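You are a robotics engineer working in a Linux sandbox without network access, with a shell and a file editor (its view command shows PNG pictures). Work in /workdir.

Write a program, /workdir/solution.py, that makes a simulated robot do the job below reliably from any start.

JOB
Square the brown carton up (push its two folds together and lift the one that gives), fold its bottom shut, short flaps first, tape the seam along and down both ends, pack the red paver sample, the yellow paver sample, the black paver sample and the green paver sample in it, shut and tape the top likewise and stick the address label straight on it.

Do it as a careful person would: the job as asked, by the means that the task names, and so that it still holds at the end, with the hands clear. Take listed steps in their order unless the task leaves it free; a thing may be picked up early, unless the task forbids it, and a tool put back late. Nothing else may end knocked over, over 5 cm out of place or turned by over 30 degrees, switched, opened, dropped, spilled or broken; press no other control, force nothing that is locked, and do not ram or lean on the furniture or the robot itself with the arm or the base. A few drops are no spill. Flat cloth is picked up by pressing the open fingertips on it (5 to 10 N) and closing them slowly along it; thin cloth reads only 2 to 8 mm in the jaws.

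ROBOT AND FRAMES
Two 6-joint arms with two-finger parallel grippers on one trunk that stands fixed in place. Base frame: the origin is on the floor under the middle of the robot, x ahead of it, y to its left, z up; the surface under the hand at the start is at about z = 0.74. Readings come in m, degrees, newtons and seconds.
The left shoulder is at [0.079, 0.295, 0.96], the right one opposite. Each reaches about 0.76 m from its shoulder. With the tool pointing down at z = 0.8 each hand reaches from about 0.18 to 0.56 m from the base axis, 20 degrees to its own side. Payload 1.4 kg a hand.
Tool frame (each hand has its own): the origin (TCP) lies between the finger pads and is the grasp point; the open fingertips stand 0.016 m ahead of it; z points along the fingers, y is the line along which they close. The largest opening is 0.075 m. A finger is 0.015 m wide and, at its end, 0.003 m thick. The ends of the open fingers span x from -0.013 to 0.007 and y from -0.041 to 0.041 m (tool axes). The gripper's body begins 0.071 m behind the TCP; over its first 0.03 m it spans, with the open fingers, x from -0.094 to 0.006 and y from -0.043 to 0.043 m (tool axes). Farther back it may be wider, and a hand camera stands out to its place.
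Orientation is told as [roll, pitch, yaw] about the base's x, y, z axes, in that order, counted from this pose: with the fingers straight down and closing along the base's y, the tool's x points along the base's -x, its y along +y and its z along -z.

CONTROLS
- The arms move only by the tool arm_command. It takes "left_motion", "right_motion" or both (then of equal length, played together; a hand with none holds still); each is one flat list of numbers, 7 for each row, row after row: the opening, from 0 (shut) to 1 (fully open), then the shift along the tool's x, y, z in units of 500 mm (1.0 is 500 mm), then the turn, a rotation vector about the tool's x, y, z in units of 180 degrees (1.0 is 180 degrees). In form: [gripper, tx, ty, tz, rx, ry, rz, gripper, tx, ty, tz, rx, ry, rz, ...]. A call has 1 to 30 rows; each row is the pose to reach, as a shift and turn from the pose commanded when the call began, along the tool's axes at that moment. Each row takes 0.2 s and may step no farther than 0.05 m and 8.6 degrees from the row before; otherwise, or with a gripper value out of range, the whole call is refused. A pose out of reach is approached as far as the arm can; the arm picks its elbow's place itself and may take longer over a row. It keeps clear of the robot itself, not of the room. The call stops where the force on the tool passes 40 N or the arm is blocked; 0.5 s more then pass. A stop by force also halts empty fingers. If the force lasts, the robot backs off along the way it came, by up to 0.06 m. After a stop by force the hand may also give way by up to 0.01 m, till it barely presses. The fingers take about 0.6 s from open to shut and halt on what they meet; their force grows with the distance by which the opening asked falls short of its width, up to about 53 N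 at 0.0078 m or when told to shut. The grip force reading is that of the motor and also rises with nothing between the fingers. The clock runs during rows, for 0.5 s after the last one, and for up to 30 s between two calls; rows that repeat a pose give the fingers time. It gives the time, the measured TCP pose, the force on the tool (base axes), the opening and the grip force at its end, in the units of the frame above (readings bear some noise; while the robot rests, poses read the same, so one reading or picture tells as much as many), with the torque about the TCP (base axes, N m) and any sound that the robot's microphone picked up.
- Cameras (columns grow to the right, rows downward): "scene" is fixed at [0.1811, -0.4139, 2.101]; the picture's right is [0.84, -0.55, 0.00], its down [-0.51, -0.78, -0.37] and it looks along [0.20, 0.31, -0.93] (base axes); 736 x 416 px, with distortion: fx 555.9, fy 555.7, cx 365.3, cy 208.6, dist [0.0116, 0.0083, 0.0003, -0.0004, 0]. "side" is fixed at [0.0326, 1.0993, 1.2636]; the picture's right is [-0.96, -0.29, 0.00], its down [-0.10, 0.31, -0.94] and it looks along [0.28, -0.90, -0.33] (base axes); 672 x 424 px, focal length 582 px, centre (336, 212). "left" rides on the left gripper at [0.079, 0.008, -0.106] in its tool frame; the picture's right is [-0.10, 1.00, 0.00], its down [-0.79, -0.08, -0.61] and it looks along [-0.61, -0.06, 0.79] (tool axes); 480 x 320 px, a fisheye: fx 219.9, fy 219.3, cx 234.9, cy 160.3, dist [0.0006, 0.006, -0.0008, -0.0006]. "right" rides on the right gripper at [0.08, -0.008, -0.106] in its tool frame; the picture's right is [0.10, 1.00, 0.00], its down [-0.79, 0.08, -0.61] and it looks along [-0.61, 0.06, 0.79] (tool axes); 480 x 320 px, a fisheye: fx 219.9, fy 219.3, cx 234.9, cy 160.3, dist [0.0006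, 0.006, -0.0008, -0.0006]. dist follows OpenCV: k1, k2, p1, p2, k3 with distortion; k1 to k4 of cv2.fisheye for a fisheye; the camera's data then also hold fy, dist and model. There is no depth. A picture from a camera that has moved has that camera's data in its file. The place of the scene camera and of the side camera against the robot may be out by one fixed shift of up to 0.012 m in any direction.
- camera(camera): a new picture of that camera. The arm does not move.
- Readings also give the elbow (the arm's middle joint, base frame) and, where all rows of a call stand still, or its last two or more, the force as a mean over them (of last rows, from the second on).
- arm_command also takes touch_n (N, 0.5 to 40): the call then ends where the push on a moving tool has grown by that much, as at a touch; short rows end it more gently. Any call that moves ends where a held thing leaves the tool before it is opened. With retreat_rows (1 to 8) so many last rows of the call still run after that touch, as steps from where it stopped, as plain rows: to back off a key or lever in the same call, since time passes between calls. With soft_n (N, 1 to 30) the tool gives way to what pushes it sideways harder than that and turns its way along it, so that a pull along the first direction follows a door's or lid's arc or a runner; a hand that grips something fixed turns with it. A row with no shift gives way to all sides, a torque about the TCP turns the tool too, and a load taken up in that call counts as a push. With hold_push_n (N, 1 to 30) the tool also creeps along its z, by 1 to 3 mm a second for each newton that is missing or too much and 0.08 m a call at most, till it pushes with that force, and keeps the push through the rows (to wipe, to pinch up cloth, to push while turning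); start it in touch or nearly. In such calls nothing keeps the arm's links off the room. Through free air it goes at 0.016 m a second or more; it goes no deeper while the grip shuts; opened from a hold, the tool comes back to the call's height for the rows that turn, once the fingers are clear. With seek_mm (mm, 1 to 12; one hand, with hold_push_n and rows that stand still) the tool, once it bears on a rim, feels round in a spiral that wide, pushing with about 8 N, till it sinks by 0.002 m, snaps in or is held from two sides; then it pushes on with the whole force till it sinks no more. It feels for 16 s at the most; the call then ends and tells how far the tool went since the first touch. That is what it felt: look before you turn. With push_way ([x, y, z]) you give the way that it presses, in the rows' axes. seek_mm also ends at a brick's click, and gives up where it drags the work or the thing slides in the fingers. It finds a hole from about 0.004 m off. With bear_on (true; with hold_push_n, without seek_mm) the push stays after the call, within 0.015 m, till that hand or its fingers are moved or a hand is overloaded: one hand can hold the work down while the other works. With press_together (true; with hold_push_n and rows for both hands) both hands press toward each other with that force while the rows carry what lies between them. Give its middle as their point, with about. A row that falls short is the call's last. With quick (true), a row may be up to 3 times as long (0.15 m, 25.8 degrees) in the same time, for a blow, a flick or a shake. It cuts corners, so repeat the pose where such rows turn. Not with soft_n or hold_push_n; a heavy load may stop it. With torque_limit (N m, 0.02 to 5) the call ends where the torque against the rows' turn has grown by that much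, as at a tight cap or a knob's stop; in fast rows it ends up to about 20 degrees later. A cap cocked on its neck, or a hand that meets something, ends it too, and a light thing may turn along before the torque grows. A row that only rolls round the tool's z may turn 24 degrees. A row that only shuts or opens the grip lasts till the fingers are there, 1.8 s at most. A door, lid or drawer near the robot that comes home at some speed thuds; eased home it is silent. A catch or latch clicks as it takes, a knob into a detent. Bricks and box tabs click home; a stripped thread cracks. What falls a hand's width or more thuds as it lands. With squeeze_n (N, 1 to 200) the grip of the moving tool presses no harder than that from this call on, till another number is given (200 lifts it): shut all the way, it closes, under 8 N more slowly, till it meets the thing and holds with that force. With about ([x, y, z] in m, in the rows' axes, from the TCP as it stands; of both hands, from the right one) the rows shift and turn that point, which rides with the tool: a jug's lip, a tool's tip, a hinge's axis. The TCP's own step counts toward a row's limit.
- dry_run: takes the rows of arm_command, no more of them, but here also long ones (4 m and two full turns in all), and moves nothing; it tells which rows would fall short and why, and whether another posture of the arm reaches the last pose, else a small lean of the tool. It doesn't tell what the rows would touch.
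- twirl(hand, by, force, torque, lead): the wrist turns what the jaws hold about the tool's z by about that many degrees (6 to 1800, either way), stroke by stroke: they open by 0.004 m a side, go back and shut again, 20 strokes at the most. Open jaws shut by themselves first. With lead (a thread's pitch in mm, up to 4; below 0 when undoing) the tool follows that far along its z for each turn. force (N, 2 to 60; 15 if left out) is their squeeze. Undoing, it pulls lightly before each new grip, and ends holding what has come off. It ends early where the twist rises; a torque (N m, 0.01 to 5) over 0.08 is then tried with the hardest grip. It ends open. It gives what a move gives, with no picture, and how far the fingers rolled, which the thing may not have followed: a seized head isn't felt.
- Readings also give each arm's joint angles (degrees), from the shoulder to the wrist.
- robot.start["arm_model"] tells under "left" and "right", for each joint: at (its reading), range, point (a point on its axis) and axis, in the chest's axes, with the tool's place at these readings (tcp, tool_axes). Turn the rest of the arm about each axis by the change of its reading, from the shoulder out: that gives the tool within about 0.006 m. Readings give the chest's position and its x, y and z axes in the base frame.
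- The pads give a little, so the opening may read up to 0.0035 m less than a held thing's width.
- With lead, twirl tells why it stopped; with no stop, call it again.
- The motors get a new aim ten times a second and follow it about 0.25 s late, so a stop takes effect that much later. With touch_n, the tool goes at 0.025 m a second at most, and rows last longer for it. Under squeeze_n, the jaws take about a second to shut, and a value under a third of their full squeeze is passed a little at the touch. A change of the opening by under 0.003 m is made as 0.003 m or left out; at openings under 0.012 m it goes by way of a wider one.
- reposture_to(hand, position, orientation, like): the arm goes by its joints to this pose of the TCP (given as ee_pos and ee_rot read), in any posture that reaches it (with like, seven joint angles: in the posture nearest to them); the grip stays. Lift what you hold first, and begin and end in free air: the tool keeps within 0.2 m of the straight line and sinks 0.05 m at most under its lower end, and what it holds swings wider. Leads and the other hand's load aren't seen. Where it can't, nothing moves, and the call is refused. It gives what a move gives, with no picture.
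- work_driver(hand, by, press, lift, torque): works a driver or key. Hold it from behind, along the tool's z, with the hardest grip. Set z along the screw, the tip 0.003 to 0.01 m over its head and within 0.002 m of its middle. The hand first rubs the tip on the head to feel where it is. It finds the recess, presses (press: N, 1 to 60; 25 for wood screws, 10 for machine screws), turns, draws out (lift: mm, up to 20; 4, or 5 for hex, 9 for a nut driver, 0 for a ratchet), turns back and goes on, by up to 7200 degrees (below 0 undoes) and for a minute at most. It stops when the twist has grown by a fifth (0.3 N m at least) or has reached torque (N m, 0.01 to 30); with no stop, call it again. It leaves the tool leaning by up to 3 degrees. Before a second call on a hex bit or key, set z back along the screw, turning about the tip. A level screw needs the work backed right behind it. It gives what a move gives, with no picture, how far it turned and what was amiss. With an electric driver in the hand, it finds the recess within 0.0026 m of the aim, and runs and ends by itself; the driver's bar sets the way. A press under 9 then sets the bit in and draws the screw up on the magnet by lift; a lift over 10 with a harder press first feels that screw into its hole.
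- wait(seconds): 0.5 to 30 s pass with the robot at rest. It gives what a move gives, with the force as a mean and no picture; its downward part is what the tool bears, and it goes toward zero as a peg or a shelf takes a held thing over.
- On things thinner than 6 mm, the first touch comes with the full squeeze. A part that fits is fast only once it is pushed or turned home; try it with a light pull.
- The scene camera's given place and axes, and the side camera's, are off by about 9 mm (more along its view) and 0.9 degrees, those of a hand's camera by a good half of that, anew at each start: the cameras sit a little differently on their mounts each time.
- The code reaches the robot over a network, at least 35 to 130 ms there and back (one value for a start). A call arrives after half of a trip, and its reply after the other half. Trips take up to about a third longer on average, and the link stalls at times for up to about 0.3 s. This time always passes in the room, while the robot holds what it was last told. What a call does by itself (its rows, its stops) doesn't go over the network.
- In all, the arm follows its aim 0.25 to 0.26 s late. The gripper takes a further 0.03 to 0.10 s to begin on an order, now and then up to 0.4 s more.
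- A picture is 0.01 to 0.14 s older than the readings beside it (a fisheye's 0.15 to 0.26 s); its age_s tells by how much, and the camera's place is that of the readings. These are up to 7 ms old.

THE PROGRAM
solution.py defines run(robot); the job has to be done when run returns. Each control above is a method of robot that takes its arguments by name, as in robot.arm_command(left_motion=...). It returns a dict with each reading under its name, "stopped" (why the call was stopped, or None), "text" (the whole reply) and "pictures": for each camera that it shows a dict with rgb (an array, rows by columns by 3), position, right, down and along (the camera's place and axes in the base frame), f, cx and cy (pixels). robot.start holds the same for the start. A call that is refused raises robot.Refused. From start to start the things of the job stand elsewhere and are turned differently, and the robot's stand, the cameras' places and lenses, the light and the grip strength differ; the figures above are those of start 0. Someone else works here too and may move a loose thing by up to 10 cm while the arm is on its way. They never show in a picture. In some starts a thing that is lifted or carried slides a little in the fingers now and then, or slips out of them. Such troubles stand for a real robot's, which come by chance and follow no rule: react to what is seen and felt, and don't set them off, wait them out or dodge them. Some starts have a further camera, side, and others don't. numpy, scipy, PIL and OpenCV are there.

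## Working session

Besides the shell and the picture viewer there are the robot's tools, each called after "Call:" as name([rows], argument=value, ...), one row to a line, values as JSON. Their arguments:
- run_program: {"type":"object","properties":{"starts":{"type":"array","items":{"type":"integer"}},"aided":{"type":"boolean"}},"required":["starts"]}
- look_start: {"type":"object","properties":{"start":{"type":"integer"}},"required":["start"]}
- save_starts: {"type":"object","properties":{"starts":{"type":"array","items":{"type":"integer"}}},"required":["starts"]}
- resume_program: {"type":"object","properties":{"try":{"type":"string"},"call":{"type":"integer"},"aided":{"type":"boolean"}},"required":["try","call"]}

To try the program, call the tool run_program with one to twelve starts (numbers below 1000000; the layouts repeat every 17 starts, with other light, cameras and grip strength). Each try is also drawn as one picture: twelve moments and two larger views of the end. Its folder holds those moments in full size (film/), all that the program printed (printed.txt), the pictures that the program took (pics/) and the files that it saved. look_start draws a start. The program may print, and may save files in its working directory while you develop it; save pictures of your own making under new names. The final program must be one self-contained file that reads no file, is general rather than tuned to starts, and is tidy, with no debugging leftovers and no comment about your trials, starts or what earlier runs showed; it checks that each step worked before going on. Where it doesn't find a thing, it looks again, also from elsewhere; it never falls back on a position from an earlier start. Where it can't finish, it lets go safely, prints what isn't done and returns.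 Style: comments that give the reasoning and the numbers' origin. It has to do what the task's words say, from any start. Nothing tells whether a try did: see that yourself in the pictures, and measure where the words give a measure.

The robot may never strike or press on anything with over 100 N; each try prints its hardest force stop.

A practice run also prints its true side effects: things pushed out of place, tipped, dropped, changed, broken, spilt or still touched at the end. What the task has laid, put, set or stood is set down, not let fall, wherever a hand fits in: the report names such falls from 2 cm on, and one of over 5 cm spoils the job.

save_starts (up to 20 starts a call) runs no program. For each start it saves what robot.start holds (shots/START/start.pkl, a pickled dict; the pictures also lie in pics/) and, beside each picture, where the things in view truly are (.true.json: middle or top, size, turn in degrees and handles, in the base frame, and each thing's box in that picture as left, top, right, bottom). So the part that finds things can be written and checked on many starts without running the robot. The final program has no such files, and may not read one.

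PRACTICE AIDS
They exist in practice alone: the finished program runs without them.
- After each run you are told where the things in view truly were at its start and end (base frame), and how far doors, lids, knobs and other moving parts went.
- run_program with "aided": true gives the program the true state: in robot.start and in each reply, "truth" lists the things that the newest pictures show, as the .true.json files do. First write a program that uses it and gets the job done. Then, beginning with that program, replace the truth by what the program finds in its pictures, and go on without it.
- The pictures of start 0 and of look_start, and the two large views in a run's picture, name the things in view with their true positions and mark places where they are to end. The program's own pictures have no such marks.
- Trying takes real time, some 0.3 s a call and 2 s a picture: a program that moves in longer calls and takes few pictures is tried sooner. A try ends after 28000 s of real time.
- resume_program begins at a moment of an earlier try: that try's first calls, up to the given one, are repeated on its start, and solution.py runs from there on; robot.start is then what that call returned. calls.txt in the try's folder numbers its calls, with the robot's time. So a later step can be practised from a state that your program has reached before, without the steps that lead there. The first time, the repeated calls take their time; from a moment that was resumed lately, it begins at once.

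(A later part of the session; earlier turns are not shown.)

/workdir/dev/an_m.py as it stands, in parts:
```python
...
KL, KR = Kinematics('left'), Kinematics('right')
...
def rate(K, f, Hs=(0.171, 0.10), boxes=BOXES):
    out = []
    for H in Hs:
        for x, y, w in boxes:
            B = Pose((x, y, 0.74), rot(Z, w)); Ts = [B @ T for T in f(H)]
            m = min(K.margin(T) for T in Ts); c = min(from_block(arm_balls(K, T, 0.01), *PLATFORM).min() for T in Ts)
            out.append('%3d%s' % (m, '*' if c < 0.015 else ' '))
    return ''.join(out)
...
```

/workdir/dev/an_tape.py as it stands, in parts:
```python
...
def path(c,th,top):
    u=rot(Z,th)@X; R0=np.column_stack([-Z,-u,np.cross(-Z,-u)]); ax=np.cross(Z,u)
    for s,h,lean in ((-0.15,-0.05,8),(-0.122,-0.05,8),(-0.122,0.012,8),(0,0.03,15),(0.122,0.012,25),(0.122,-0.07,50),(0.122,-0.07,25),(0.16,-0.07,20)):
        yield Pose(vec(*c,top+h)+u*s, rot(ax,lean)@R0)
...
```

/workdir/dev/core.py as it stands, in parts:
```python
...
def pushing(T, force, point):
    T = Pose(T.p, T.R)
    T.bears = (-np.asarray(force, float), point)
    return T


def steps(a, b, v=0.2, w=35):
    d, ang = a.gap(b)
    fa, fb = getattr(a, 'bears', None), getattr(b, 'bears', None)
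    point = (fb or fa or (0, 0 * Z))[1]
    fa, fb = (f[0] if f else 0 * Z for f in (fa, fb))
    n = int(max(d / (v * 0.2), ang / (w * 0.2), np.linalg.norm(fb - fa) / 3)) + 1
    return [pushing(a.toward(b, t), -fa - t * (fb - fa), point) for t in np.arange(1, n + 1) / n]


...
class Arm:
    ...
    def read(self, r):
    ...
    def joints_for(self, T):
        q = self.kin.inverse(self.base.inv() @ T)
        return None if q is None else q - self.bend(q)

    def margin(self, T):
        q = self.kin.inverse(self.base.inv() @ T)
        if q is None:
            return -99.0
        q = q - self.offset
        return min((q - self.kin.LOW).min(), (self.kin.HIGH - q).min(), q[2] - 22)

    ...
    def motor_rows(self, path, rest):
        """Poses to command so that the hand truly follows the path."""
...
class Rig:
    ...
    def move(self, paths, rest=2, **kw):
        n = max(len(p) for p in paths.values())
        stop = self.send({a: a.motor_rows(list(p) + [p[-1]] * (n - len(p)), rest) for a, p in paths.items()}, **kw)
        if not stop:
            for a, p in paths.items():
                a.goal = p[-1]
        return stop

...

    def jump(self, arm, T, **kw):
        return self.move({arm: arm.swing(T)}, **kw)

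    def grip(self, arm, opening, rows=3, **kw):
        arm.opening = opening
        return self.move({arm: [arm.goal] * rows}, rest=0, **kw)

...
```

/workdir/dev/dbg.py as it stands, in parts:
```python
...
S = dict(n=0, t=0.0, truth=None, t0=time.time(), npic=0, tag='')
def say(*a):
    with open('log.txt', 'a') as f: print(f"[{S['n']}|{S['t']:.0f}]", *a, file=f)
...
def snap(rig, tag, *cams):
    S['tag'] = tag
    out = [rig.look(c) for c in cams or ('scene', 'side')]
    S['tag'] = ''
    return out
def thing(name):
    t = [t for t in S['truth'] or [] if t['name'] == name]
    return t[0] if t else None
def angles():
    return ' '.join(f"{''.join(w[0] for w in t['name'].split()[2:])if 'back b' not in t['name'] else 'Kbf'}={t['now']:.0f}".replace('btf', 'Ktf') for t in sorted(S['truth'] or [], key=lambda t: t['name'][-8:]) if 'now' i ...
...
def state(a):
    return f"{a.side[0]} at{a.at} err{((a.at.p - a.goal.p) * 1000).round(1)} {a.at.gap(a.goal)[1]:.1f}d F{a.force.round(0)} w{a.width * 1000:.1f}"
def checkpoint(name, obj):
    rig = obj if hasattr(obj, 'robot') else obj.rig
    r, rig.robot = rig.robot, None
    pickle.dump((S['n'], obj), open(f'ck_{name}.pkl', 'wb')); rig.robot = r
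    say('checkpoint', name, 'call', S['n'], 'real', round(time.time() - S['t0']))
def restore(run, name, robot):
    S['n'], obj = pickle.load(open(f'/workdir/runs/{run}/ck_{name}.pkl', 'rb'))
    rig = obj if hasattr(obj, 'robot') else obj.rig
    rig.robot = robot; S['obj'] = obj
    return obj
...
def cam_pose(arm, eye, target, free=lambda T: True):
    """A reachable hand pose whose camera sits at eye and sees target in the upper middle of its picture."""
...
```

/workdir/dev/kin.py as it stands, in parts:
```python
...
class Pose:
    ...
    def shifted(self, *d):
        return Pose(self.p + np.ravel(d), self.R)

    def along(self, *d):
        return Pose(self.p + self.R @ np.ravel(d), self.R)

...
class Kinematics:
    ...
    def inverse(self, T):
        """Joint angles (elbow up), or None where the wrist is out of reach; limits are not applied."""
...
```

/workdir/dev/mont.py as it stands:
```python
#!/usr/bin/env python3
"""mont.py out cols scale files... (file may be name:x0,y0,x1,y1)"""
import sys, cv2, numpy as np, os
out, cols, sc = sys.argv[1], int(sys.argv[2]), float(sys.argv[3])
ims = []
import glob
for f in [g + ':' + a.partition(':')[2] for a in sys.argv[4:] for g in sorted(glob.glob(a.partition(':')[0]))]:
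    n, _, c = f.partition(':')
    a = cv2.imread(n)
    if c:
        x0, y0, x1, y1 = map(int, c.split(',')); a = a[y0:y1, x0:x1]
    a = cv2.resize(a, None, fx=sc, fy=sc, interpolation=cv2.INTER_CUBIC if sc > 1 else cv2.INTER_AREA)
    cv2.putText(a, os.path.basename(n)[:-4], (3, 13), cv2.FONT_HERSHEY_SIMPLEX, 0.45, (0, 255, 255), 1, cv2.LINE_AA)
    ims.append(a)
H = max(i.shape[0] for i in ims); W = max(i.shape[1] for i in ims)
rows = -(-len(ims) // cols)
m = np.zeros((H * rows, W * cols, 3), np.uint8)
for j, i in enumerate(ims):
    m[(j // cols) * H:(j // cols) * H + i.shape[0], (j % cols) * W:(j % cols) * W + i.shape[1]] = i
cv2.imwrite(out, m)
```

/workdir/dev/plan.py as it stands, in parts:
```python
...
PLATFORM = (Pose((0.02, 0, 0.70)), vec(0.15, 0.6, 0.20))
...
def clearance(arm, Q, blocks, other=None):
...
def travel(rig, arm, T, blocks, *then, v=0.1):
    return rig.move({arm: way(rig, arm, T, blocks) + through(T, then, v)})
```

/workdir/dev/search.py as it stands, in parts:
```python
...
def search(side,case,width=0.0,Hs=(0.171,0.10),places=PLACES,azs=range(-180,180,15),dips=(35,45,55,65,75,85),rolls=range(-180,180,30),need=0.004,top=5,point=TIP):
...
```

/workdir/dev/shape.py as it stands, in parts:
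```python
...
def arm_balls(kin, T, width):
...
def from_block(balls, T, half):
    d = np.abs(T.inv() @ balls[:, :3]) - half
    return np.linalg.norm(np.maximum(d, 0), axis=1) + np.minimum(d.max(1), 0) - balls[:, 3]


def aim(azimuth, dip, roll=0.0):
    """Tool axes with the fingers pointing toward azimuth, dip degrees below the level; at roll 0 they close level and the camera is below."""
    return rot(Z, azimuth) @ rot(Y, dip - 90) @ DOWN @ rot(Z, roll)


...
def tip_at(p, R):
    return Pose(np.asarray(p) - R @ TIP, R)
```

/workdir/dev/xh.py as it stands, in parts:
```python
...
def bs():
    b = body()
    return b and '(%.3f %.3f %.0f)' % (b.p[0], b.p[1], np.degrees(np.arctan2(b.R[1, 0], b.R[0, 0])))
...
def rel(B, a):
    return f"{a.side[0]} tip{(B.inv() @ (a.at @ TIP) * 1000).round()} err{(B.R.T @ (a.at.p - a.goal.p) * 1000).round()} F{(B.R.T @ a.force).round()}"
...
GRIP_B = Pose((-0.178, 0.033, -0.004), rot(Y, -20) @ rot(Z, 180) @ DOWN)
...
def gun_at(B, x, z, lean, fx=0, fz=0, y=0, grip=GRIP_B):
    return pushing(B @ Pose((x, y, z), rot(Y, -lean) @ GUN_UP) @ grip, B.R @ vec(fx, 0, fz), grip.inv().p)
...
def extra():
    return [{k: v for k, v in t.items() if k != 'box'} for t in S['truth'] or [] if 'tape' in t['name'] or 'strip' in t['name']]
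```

View /workdir/v/a.png

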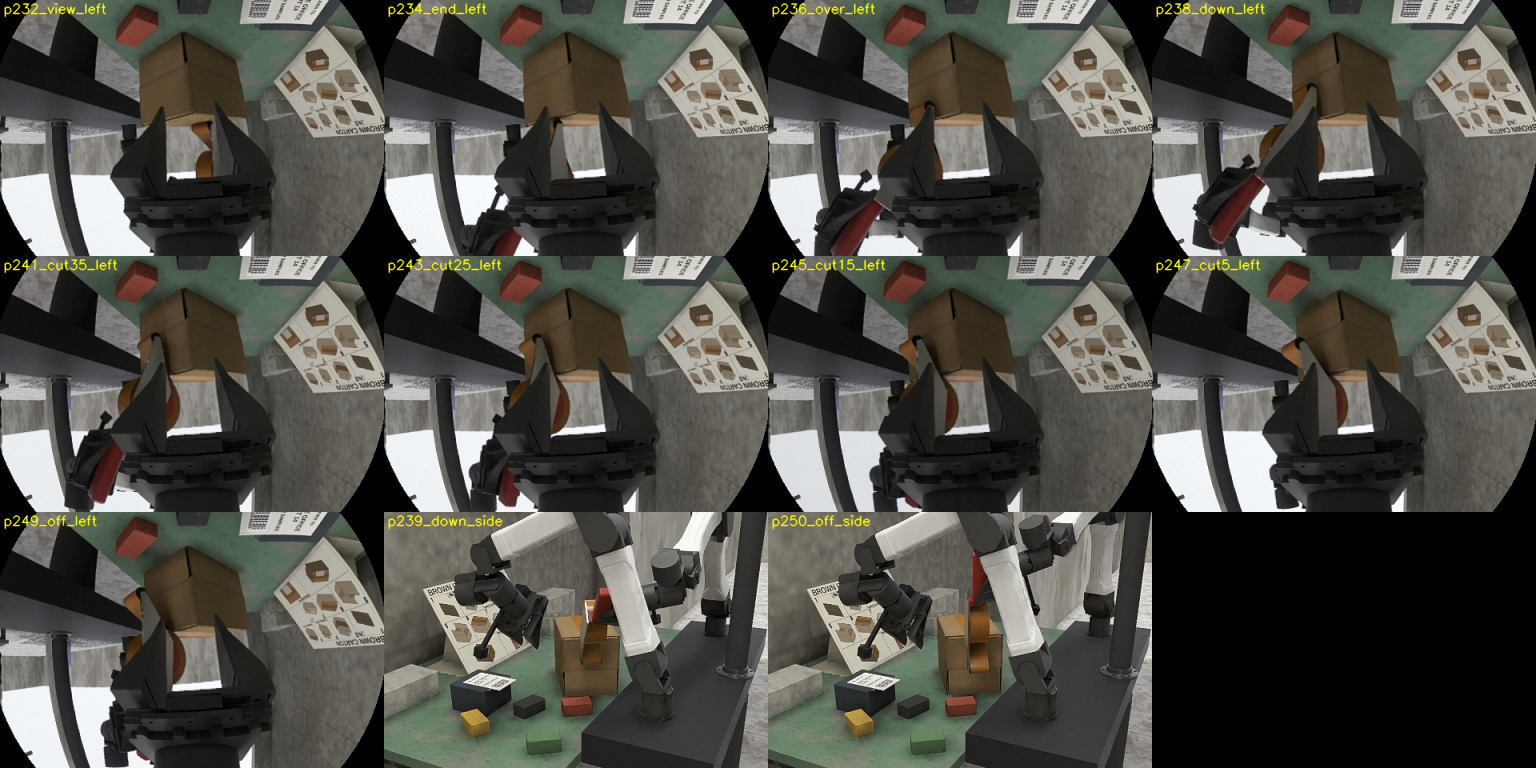

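```bash
cd /workdir; cat > solution.py <<'E'
import sys
sys.path.insert(0, '/workdir/dev')
from xh import *
@guarded
def run(robot):
    rig = restore('044_start9', 'down', robot); L, R = rig.arms; S['n'] = 250
    R.read(robot.start); B = Pose((0.383, -0.044, 0.74), rot(Z, -56)); H = 0.171
    g = lambda *a, **k: gun_at(B, *a, **k)
    R.goal = g(-0.17, H - 0.06, 10); R.cmd = R.motor_rows([R.goal], 1)[-1]
    rig.go(R, g(-0.2, H - 0.05, 15), g(-0.2, H + 0.06, 20), v=0.08)
    B = Pose((0.391, -0.057, 0.74), rot(Z, -55))
    blk = [(B @ Pose((0, 0, 0.09)), vec(0.13, 0.08, 0.09))]
    travel(rig, R, g(0.3, H + 0.06, 10, y=-0.05), blk)
    snap(rig, 'done', 'left', 'side', 'scene'); say(bs(), extra(), [t['name'] for t in S['truth']])
    checkpoint('taped', rig)
    for eye, tg in (((-0.25, 0.08, 0.28), (-0.1, 0, 0.14)), ((0.0, 0.02, 0.42), (0, 0, 0.17))):
        T = cam_pose(L, B @ vec(*eye), B @ vec(*tg), lambda T: clearance(L, [L.joints_for(T)], blk + [PLATFORM], R)[0] > 0.03)
        if T: travel(rig, L, T, blk); snap(rig, 'look', 'left')
E
```

```text
(no output)
```

Call:
resume_program(try="044_start9", call=250, aided=true)

```text
start 9: the program ran to its end; ended at 390 s after 9 calls; force stops 0; side effects: sc gun is still touched; picture: runs/045_start9/film.png
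truly, at the start (base frame, m): brown carton middle [0.41, -0.025, 0.742], turned -90.0 degrees; paver sample middle [0.312, 0.151, 0.757], turned -53.0 degrees; brown carton inside top [0.368, -0.025, 0.818], turned -90.0 degrees; paver sample middle [0.493, 0.338, 0.757], turned -121.0 degrees; paver sample middle [0.422, 0.204, 0.757], turned -15.0 degrees; paver sample middle [0.299, 0.344, 0.757], turned 126.0 degrees; address label middle [0.53, 0.22, 0.815], turned -90.0 degrees; brown carton left bottom flap middle [0.328, 0.01, 0.748], turned to 0.0 degrees (shut 90.0, open 0.0); brown carton front bottom flap middle [0.324, -0.025, 0.742], turned to 0.0 degrees (shut 90.0, open 0.0); brown carton back bottom flap middle [0.324, -0.175, 0.751], turned to 0.0 degrees (shut 90.0, open 0.0); brown carton left wall middle [0.41, 0.01, 0.748], turned to 2.0 degrees (shut 90.0, open 0.0); brown carton back wall middle [0.41, -0.175, 0.751], turned to 178.0 degrees (shut 90.0, open 0.0); brown carton left top flap middle [0.492, 0.01, 0.748], turned to 0.0 degrees (shut 90.0, open 0.0); brown carton front top flap middle [0.496, -0.025, 0.742], turned to 0.0 degrees (shut 90.0, open 0.0); label feeder middle [0.556, 0.22, 0.777], turned -90.0 degrees; brown carton back top flap middle [0.496, -0.175, 0.751], turned to 0.0 degrees (shut 90.0, open 0.0)
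truly, at the end (base frame, m): brown carton middle [0.326, -0.099, 0.864], turned -55.0 degrees; paver sample middle [0.312, 0.151, 0.757], turned -53.0 degrees; brown carton inside top [0.389, -0.055, 0.906], turned -55.0 degrees; paver sample middle [0.493, 0.338, 0.757], turned -121.0 degrees; paver sample middle [0.422, 0.204, 0.757], turned -15.0 degrees; paver sample middle [0.299, 0.344, 0.757], turned 126.0 degrees; address label middle [0.53, 0.22, 0.815], turned -90.0 degrees; red tape gun middle [0.536, -0.355, 1.114], turned -63.0 degrees; brown carton front bottom flap middle [0.357, -0.077, 0.912], turned to 90.3 degrees (shut 90.0, open 0.0); brown carton back bottom flap middle [0.424, -0.038, 0.912], turned to 90.2 degrees (shut 90.0, open 0.0); brown carton left bottom flap middle [0.347, 0.002, 0.908], turned to 89.9 degrees (shut 90.0, open 0.0); brown carton right bottom flap middle [0.434, -0.117, 0.908], turned to 89.9 degrees (shut 90.0, open 0.0); brown carton back wall middle [0.455, -0.016, 0.864], turned to 92.6 degrees (shut 90.0, open 0.0); brown carton left wall middle [0.327, 0.034, 0.864], turned to 87.4 degrees (shut 90.0, open 0.0); brown carton right wall middle [0.455, -0.149, 0.864], turned to 87.4 degrees (shut 90.0, open 0.0); brown carton front top flap middle [0.327, -0.098, 0.778], turned to 1.5 degrees (shut 90.0, open 0.0)
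truly, parts that move: brown carton left bottom flap turns from 90 (shut) to 0 (open) degrees: 0 at the start, 0 to 90 on the way, 89.9 at the end; brown carton front bottom flap turns from 90 (shut) to 0 (open) degrees: 0 at the start, 0 to 90.3 on the way, 90.3 at the end; brown carton back bottom flap turns from 90 (shut) to 0 (open) degrees: 0 at the start, 0 to 90.3 on the way, 90.2 at the end; brown carton left wall turns from 90 (shut) to 0 (open) degrees: 2 at the start, 2 to 87.4 on the way, 87.4 at the end; brown carton back wall turns from 90 (shut) to 0 (open) degrees: 178 at the start, 92.6 to 178 on the way, 92.6 at the end; brown carton left top flap turns from 90 (shut) to 0 (open) degrees: 0 at the start, 0 to 0 on the way, 0 at the end; brown carton front top flap turns from 90 (shut) to 0 (open) degrees: 0 at the start, 0 to 1.9 on the way, 1.5 at the end; brown carton back top flap turns from 90 (shut) to 0 (open) degrees: 0 at the start, 0 to 1.1 on the way, 1.1 at the end
```

```bash
cd /workdir; d=$(ls -d runs/*|tail -1); cat $d/log.txt | cut -c1-600; rm v/a.png; python dev/mont.py v/b.png 2 3 "$d/p*_side.png:240,110,480,270" "$d/p*_scene.png:230,160,470,320";  python dev/mont.py v/c.png 3 1 "$d/p*_left.png"; python dev/mont.py v/a.png 1 1 v/b.png v/c.png
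```

```text
[255|383] None [{'name': 'red tape gun', 'centre': [0.536, -0.356, 1.113], 'size': [0.307, 0.125, 0.058], 'yaw': -63.0, 'tilt': 89, 'foot_top_z': [0.951, 1.275], 'handles': [[0.52, -0.328, 1.203]]}] ['brown carton', 'paver sample', 'brown carton inside', 'paver sample', 'paver sample', 'paver sample', 'address label', 'red tape gun', 'brown carton left wall', 'label feeder', 'brown carton left bottom flap', 'brown carton left top flap', 'brown carton back wall', 'brown carton back bottom flap', 'brown carton back top flap', 'brown carton front bottom flap']
[255|383] checkpoint taped call 255 real 123
[259|390] end real 142
```

View /workdir/v/a.png

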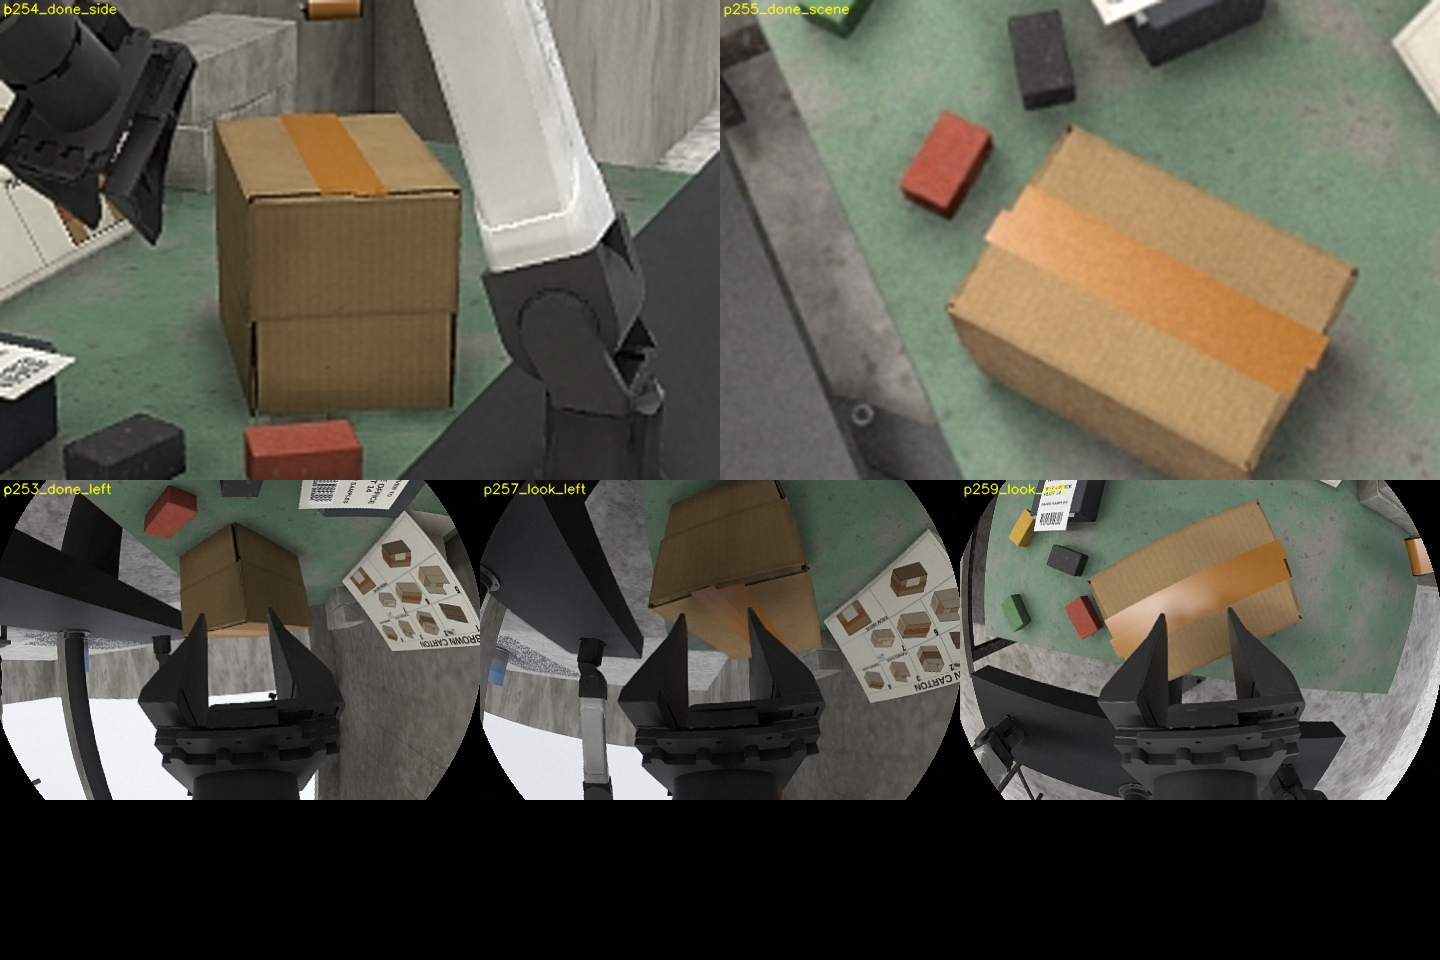

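```bash
cd /workdir; d=runs/044_start9; python dev/mont.py v/b.png 4 3 "$d/p23[68]*_left.png:140,70,260,190" "$d/p24[1357]*_left.png:140,70,260,190" "$d/p249*_left.png:140,70,260,190" "runs/045_start9/p259*_left.png:250,10,370,130"; ls runs/045_start9/film; python dev/mont.py v/c.png 1 1 runs/045_start9/film.png;  python dev/mont.py v/a.png 1 1 v/b.png
```

```text
00_342s.png
01_342s.png
02_362s.png
03_362s.png
04_362s.png
05_383s.png
06_383s.png
07_383s.png
08_383s.png
09_383s.png
10_390s.png
11_390s.png
```

View /workdir/v/a.png

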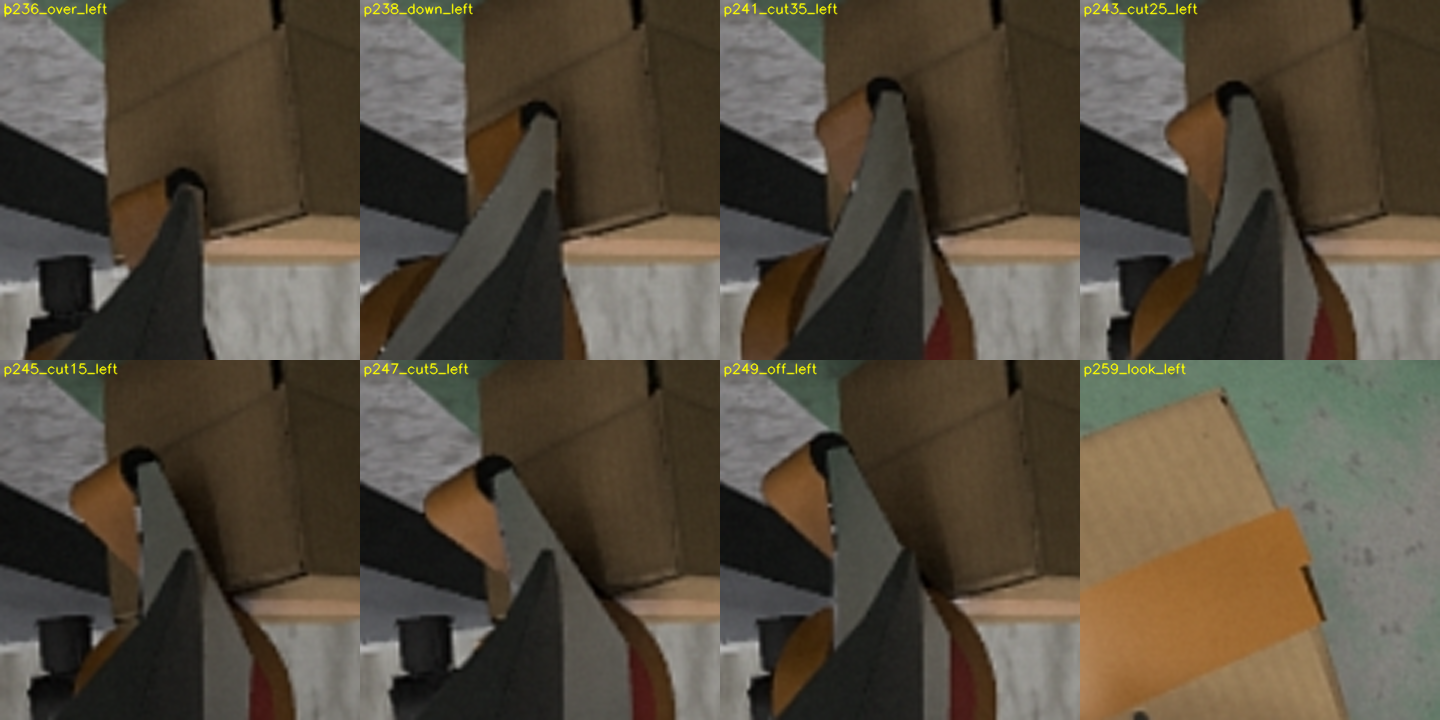

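View /workdir/runs/045_start9/film.png

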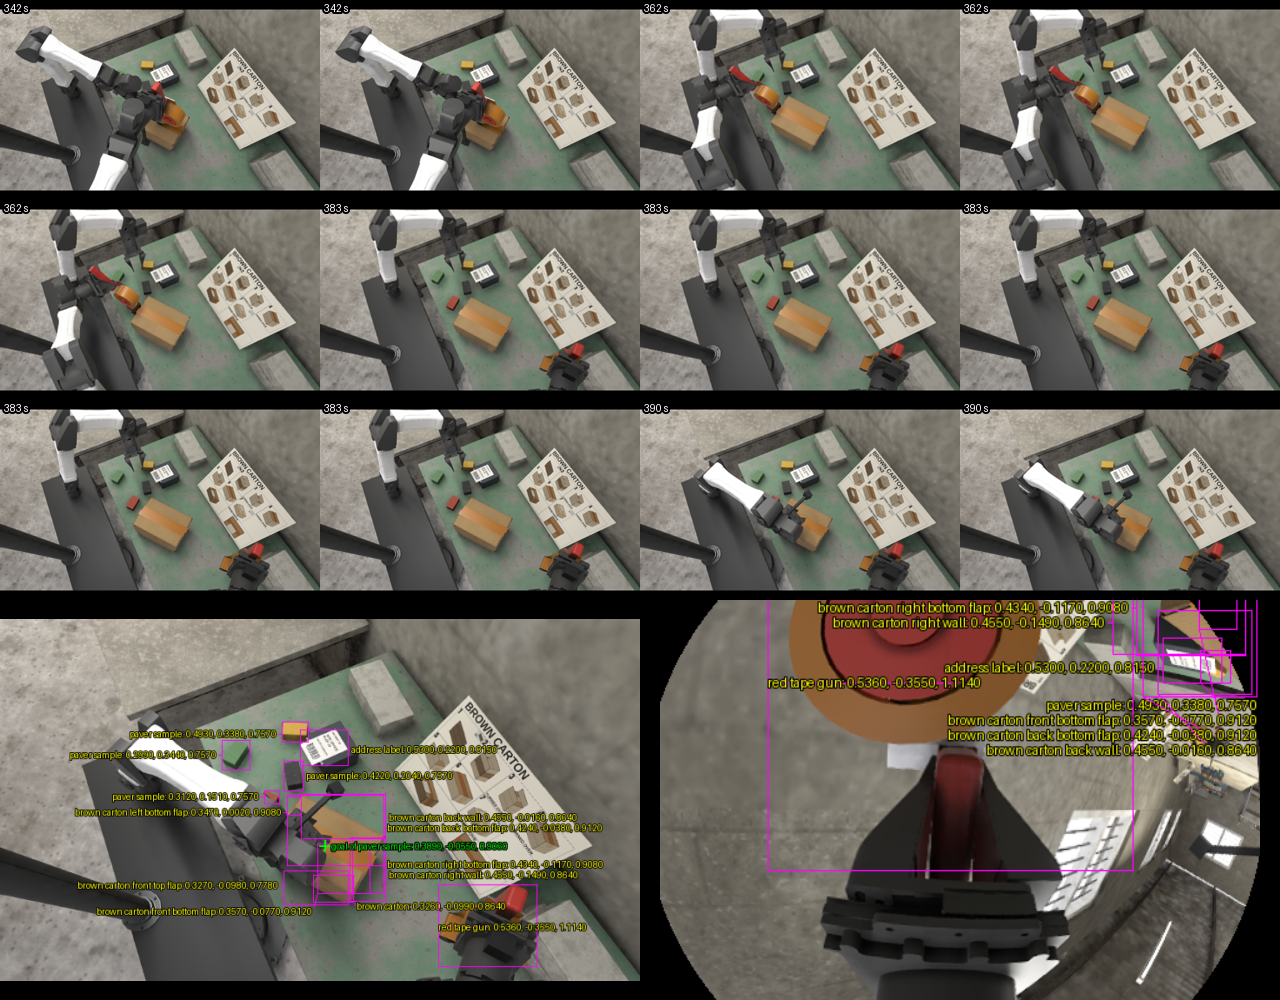

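```bash
cd /workdir
python - <<'E'
s = open('/workdir/dev/core.py').read()
s = s.replace('''def steps(a, b, v=0.2, w=35):''', '''def steps(a, b, v=0.2, w=35, least=1):''').replace("n = int(max(d / (v * 0.2), ang / (w * 0.2), np.linalg.norm(fb - fa) / 3)) + 1", "n = max(int(max(d / (v * 0.2), ang / (w * 0.2), np.linalg.norm(fb - fa) / 3)) + 1, least)")
s = s.replace('''    def jump(self''', '''    def both(self, *pairs, v=0.2, w=35, **kw):
        """Both hands pass their poses, given as (left, right), at the same moments."""
        paths = {a: [a.goal] for a in self.arms}
        for pair in pairs:
            n = max(len(steps(p[-1], T, v, w)) for p, T in zip(paths.values(), pair))
            for p, T in zip(paths.values(), pair):
                p += steps(p[-1], T, v, w, n)
        return self.move({a: p[1:] for a, p in paths.items()}, **kw)

    def jump(self''')
open('/workdir/dev/core.py', 'w').write(s)
E
cat > /tmp/t.py <<'E'
import sys; sys.path.insert(0,'/workdir/dev')
from an_m import *
from search import search
for dip in (30,35):
  print('L', dip, rate(KL, lambda z: [Pose((0,0,z+dz), rot(X,ph)) @ tip_at((-0.116-o,0,0), aim(0,dip,0)) for ph,dz,o in ((45,0,0.03),(0,0.04,0),(-45,0,0))], Hs=(0.11,0.07)))
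PL=[Pose((0.40,-0.06,0.74),rot(Z,-57)),Pose((0.46,-0.14,0.74),rot(Z,-57))]
wall=(Pose((0,0,0.15)),vec(0.114,0.16,0.15))
print(search('right', lambda z: [(vec(0.116,0,z),[wall]),(vec(0.116,0,z+0.04),[wall])], Hs=(0.11,0.07), places=PL, azs=range(105,181,15), dips=(25,30,35,40,45,50,55), rolls=range(-180,180,30), top=8))
for dip in (60,70,80,90):
  print('pack', dip, rate(KL, lambda z: [Pose((0.004+(90-dip)*0.0014,y,z), rot(X,y*380)@aim(0,dip,0)) for y in (-0.032,0.032)], Hs=(0.22,0.035)))
E
python /tmp/t.py
```

```text
L 30   7* 12* 21* 30* 16  18* 27  34* -3*  8* 11* 25*  6* 10* 17* 25*
L 35   9  16* 24  34* 18  21  31  38   7* 16* 21* 34* 15* 21* 25  36*
[(1.36, 135, 30, 30, 28, 16), (1.32, 135, 30, 60, 26, 17), (1.26, 135, 35, 60, 25, 15), (1.23, 135, 35, 30, 28, 15), (1.15, 135, 25, 60, 23, 18), (1.15, 135, 25, 30, 23, 18), (1.1, 135, 40, 60, 24, 13), (1.01, 135, 40, 30, 27, 12)]
pack 60  14  19 -99 -99 -99 -99 -99 -99  48  51   7  12  27  31 -99 -99 
pack 70 -99 -99 -99 -99 -99 -99 -99 -99  33  36 -99 -99 -99   2 -99 -99 
pack 80 -99 -99 -99 -99 -99 -99 -99 -99  10  14 -99 -99 -99 -99 -99 -99 
pack 90 -99 -99 -99 -99 -99 -99 -99 -99 -99 -99 -99 -99 -99 -99 -99 -99 
```

```bash
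cd /workdir; cat > /tmp/t.py <<'E'
import sys; sys.path.insert(0,'/workdir/dev')
from an_m import *
for B in (Pose((0.391,-0.057,0.74),rot(Z,-55)),Pose((0.44,-0.12,0.74),rot(Z,-55))):
  for z in (0.11,0.065):
    for ph in (45,25,0,-45,-65):
        T=B@Pose((0,0,z), rot(X,ph)) @ tip_at((-0.135,0,0), aim(0,35,0)); b=arm_balls(KL,T,0.05)
        print(B.p[0],z,ph,KL.inverse(T).round(),int(KL.margin(T)),from_block(b,*PLATFORM).min().round(3),(b[:,2]-b[:,3]-0.74).min().round(3))
BX=[(0.42,-0.08,-55),(0.44,-0.12,-55),(0.46,-0.12,-55),(0.46,-0.12,-45)]
for dip in (45,50,55):
  print('pack', dip, rate(KL, lambda z: [Pose((0.06,y,z), rot(X,y*380)@aim(0,dip,0)) for y in (-0.032,0.032)], Hs=(0.22,0.12,0.035),boxes=BX))
E
python /tmp/t.py
```

```text
0.391 0.11 45 [ 63.  12. 162. -55. 121. -35.] 12 0.005 0.088
0.391 0.11 25 [ 53.   0. 160. -38. 102. -22.] 15 0.035 0.092
0.391 0.11 0 [ 38.  -2. 156. -28.  76. -10.] 19 0.036 0.092
0.391 0.11 -45 [ 19.  16. 147. -29.  36.  13.] 28 0.037 0.088
0.391 0.11 -65 [ 15.  29. 144. -43.  22.  31.] 19 0.037 0.082
0.391 0.065 45 [ 63.  30. 162. -74. 121. -35.] 13 -0.04 0.043
0.391 0.065 25 [ 53.  17. 162. -57. 102. -22.] 12 -0.004 0.047
0.391 0.065 0 [ 38.  12. 159. -45.  76. -10.] 16 0.036 0.047
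0.391 0.065 -45 [ 19.  28. 147. -42.  36.  13.] 27 0.037 0.043
0.391 0.065 -65 [ 15.  41. 143. -53.  22.  31.] 19 0.037 0.037
0.44 0.11 45 [ 60.  22. 144. -48. 118. -37.] 31 0.021 0.088
0.44 0.11 25 [ 53.  15. 142. -35. 102. -22.] 33 0.056 0.092
0.44 0.11 0 [ 42.  13. 138. -26.  79.  -8.] 36 0.057 0.092
0.44 0.11 -45 [ 26.  27. 131. -30.  41.  20.] 39 0.053 0.088
0.44 0.11 -65 [ 22.  37. 129. -46.  28.  42.] 26 0.049 0.082
0.44 0.065 45 [ 60.  34. 143. -60. 118. -37.] 27 -0.005 0.043
0.44 0.065 25 [ 53.  26. 143. -47. 102. -22.] 31 0.035 0.047
0.44 0.065 0 [ 42.  23. 140. -38.  79.  -8.] 34 0.054 0.047
0.44 0.065 -45 [ 26.  36. 131. -39.  41.  20.] 39 0.05 0.043
0.44 0.065 -65 [ 22.  47. 127. -54.  28.  42.] 26 0.045 0.037
pack 45  40  11 -99 -99  56  36  27  28  60  41  33  34 
pack 50  27 -99 -99 -99  47  21   6   8  52  30  19  21 
pack 55   6 -99 -99 -99  36 -99 -99 -99  43  13 -99 -99 
```

```bash
cd /workdir; cat > solution.py <<'E'
import sys
sys.path.insert(0, '/workdir/dev')
from xh import *
@guarded
def run(robot):
    rig = restore('045_start9', 'taped', robot); L, R = rig.arms
    B = Pose((0.390, -0.057, 0.74), rot(Z, -55)); H = 0.171
    blk = [(B @ Pose((0, 0, 0.09)), vec(0.12, 0.08, 0.09))]
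    G = Pose((0.5551, -0.4893, 0.769), rot(Z, 50.4)); T = G @ GRIP_B
    travel(rig, R, T.shifted(0, 0, 0.08), blk, T.shifted(0, 0, 0.003), v=0.06); say(state(R))
    R.load = (0, 0 * Z); R.carried = np.zeros((0, 4)); R.bias *= 0; rig.go(R, T); rig.grip(R, 0.7); rig.go(R, R.goal.along(0, 0, -0.08), v=0.1)
    RR = aim(135, 35, 45); R.opening = 0; L.opening = 0.6
    def pair(B, z, ph, off=0, f=0):
        return (pushing(B @ Pose((0, 0, z), rot(X, ph)) @ tip_at((-0.116 - off, 0, 0), aim(0, 35, 0)), B.R @ vec(f, 0, 0), TIP),
                pushing(B @ tip_at((0.116 + off, 0, z), RR), B.R @ vec(-f, 0, 0), TIP))
    def see(tag, B, *cams):
        snap(rig, tag, *cams); t = thing('brown carton'); say(tag, rel(B, L), rel(B, R), t and (t['centre'], t['yaw'], t['tilt']))
    TL, TR = pair(B, 0.112, 25, 0.03)
    travel(rig, R, TR, blk); snap(rig, 'leg', 'right'); travel(rig, L, TL, blk)
    checkpoint('f0', rig)
    B2 = Pose((0.43, -0.10, 0.74), rot(Z, -55))
    rig.both(pair(B, 0.112, 25, 0.002), pair(B, 0.112, 25, 0, 7), v=0.04); see('sq', B, 'side')
    rig.both(pair(B, 0.135, 25, 0, 7), pair(B2, 0.155, -10, 0, 7), v=0.06, w=20); see('mid', B2, 'side')
    rig.both(pair(B2, 0.15, -40, 0, 7), pair(B2, 0.12, -65, 0, 7), pair(B2, 0.078, -65, 0, 7), v=0.06, w=20); see('down', B2, 'side', 'left')
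    rig.both(pair(B2, 0.078, -65, 0, 0), pair(B2, 0.078, -65, 0.025), v=0.05); see('free', B2, 'right')
    rig.both(pair(B2, 0.078, 25, 0.025))
    rig.both(pair(B2, 0.078, 25, 0.002), pair(B2, 0.078, 25, 0, 7), v=0.04); see('sq2', B2, 'side')
    rig.both(pair(B2, 0.10, 25, 0, 7), pair(B2, 0.125, -10, 0, 7), pair(B2, 0.12, -40, 0, 7), pair(B2, 0.10, -65, 0, 7), pair(B2, 0.061, -65, 0, 7), v=0.06, w=20); see('down2', B2, 'side')
    rig.both(pair(B2, 0.061, -65, 0, 0), pair(B2, 0.07, -65, 0.03), v=0.05); see('free2', B2, 'side', 'left', 'right'); say(angles(), bs())
    checkpoint('upright', rig)
E
```

```text
(no output)
```

Call:
resume_program(try="045_start9", call=255, aided=true)

```text
start 9: the program ran to its end; ended at 437 s after 27 calls; force stops 0; side effects: none; picture: runs/046_start9/film.png
truly, at the start (base frame, m): brown carton middle [0.41, -0.025, 0.742], turned -90.0 degrees; paver sample middle [0.312, 0.151, 0.757], turned -53.0 degrees; brown carton inside top [0.368, -0.025, 0.818], turned -90.0 degrees; paver sample middle [0.493, 0.338, 0.757], turned -121.0 degrees; paver sample middle [0.422, 0.204, 0.757], turned -15.0 degrees; paver sample middle [0.299, 0.344, 0.757], turned 126.0 degrees; address label middle [0.53, 0.22, 0.815], turned -90.0 degrees; brown carton left bottom flap middle [0.328, 0.01, 0.748], turned to 0.0 degrees (shut 90.0, open 0.0); brown carton front bottom flap middle [0.324, -0.025, 0.742], turned to 0.0 degrees (shut 90.0, open 0.0); brown carton back bottom flap middle [0.324, -0.175, 0.751], turned to 0.0 degrees (shut 90.0, open 0.0); brown carton left wall middle [0.41, 0.01, 0.748], turned to 2.0 degrees (shut 90.0, open 0.0); brown carton back wall middle [0.41, -0.175, 0.751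], turned to 178.0 degrees (shut 90.0, open 0.0); brown carton left top flap middle [0.492, 0.01, 0.748], turned to 0.0 degrees (shut 90.0, open 0.0); brown carton front top flap middle [0.496, -0.025, 0.742], turned to 0.0 degrees (shut 90.0, open 0.0); label feeder middle [0.556, 0.22, 0.777], turned -90.0 degrees; brown carton back top flap middle [0.496, -0.175, 0.751], turned to 0.0 degrees (shut 90.0, open 0.0)
truly, at the end (base frame, m): brown carton middle [0.399, -0.114, 0.742], turned -55.0 degrees; paver sample middle [0.312, 0.151, 0.757], turned -53.0 degrees; brown carton inside top [0.364, -0.139, 0.818], turned -55.0 degrees; paver sample middle [0.493, 0.338, 0.757], turned -121.0 degrees; paver sample middle [0.422, 0.204, 0.757], turned -15.0 degrees; paver sample middle [0.299, 0.344, 0.757], turned 126.0 degrees; address label middle [0.53, 0.22, 0.815], turned -90.0 degrees; brown carton right wall middle [0.465, -0.209, 0.819], turned to 87.4 degrees (shut 90.0, open 0.0); brown carton left wall middle [0.337, -0.025, 0.819], turned to 87.4 degrees (shut 90.0, open 0.0); brown carton left top flap middle [0.405, 0.022, 0.819], turned to 0.1 degrees (shut 90.0, open 0.0); brown carton right top flap middle [0.532, -0.162, 0.818], turned to -0.0 degrees (shut 90.0, open 0.0); brown carton right bottom flap middle [0.407, -0.203, 0.82], turned to 89.8 degrees (shut 90.0, open 0.0); brown carton back bottom flap middle [0.363, -0.147, 0.857], turned to 90.0 degrees (shut 90.0, open 0.0); brown carton back wall middle [0.403, -0.12, 0.895], turned to 92.6 degrees (shut 90.0, open 0.0); brown carton front bottom flap middle [0.36, -0.142, 0.78], turned to 90.2 degrees (shut 90.0, open 0.0); brown carton back top flap middle [0.474, -0.07, 0.895],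 turned to 1.1 degrees (shut 90.0, open 0.0)
truly, parts that move: brown carton left bottom flap turns from 90 (shut) to 0 (open) degrees: 0 at the start, 0 to 89.9 on the way, 89.8 at the end; brown carton front bottom flap turns from 90 (shut) to 0 (open) degrees: 0 at the start, 0 to 90.3 on the way, 90.2 at the end; brown carton back bottom flap turns from 90 (shut) to 0 (open) degrees: 0 at the start, 0 to 90.2 on the way, 90 at the end; brown carton left wall turns from 90 (shut) to 0 (open) degrees: 2 at the start, 2 to 87.4 on the way, 87.4 at the end; brown carton back wall turns from 90 (shut) to 0 (open) degrees: 178 at the start, 92.6 to 178 on the way, 92.6 at the end; brown carton left top flap turns from 90 (shut) to 0 (open) degrees: 0 at the start, 0 to 0.1 on the way, 0.1 at the end; brown carton front top flap turns from 90 (shut) to 0 (open) degrees: 0 at the start, 0 to 1.5 on the way, 1.2 at the end; brown carton back top flap turns from 90 (shut) to 0 (open) degrees: 0 at the start, 0 to 1.1 on the way, 1.1 at the end
```

```bash
cd /workdir; d=$(ls -d runs/*|tail -1); cat $d/log.txt | cut -c1-300; rm v/a.png; python dev/mont.py v/a.png 4 0.8 "$d/p*_side.png:100,20,580,340" "$d/p*_right.png" "$d/p*_left.png"
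```

```text
[257|392] r at(0.4165 -0.6081 0.7720 | 0.5 19.3 -129.8) err[ 0.3 -2.7  4. ] 0.9d F[-4.  6. -3.] w21.8
[263|407] checkpoint f0 call 263 real 57
[265|410] sq l tip[-118.   -2.  110.] err[-2. -2. -2.] F[-8. -0.  0.] r tip[113.  -3. 105.] err[-3. -3. -7.] F[ 7.  1. -3.] ([0.322, -0.098, 0.864], -53.0, 90)
[267|413] mid l tip[-117.   -2.  155.] err[-1. -2. -0.] F[-10.  -2.  -1.] r tip[114.  -3. 153.] err[-2. -3. -2.] F[ 6. -1.  0.] ([0.468, -0.071, 0.848], -57.0, 81)
[270|418] down l tip[-117.    2.   81.] err[-1.  2.  3.] F[-8. -0.  1.] r tip[114.  -3.  75.] err[-2. -3. -3.] F[ 5. -2.  1.] ([0.397, -0.114, 0.746], -56.0, 4)
[272|420] free l tip[-145.   -3.   71.] err[-4. -3. -7.] F[-0.  1. -2.] r tip[141.  -1.  80.] err[-0. -1.  2.] F[0. 1. 1.] ([0.397, -0.114, 0.742], -56.0, 0)
[275|426] sq2 l tip[-116.   -2.   79.] err[-0. -2.  1.] F[-8. -1.  2.] r tip[114.  -2.  69.] err[-2. -2. -9.] F[ 7.  1. -1.] ([0.398, -0.114, 0.742], -54.0, 0)
[278|434] down2 l tip[-116.    4.   67.] err[0. 4. 6.] F[-9. -0.  4.] r tip[115.  -1.  65.] err[-1. -1.  4.] F[ 3. -3.  2.] ([0.399, -0.114, 0.742], -55.0, 0)
[282|437] free2 l tip[-151.   -3.   63.] err[-5. -3. -6.] F[-0. -0. -2.] r tip[146.  -1.  72.] err[ 0. -1.  3.] F[-2. -1.  1.] ([0.399, -0.114, 0.742], -55.0, 0)
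[282|437] bw=93 lw=87 rw=87 rbf=90 lbf=90 Kbf=90 fbf=90 ltf=0 rtf=-0 (0.401 -0.117 -55)
[282|437] checkpoint upright call 282 real 125
[282|437] end real 125
```

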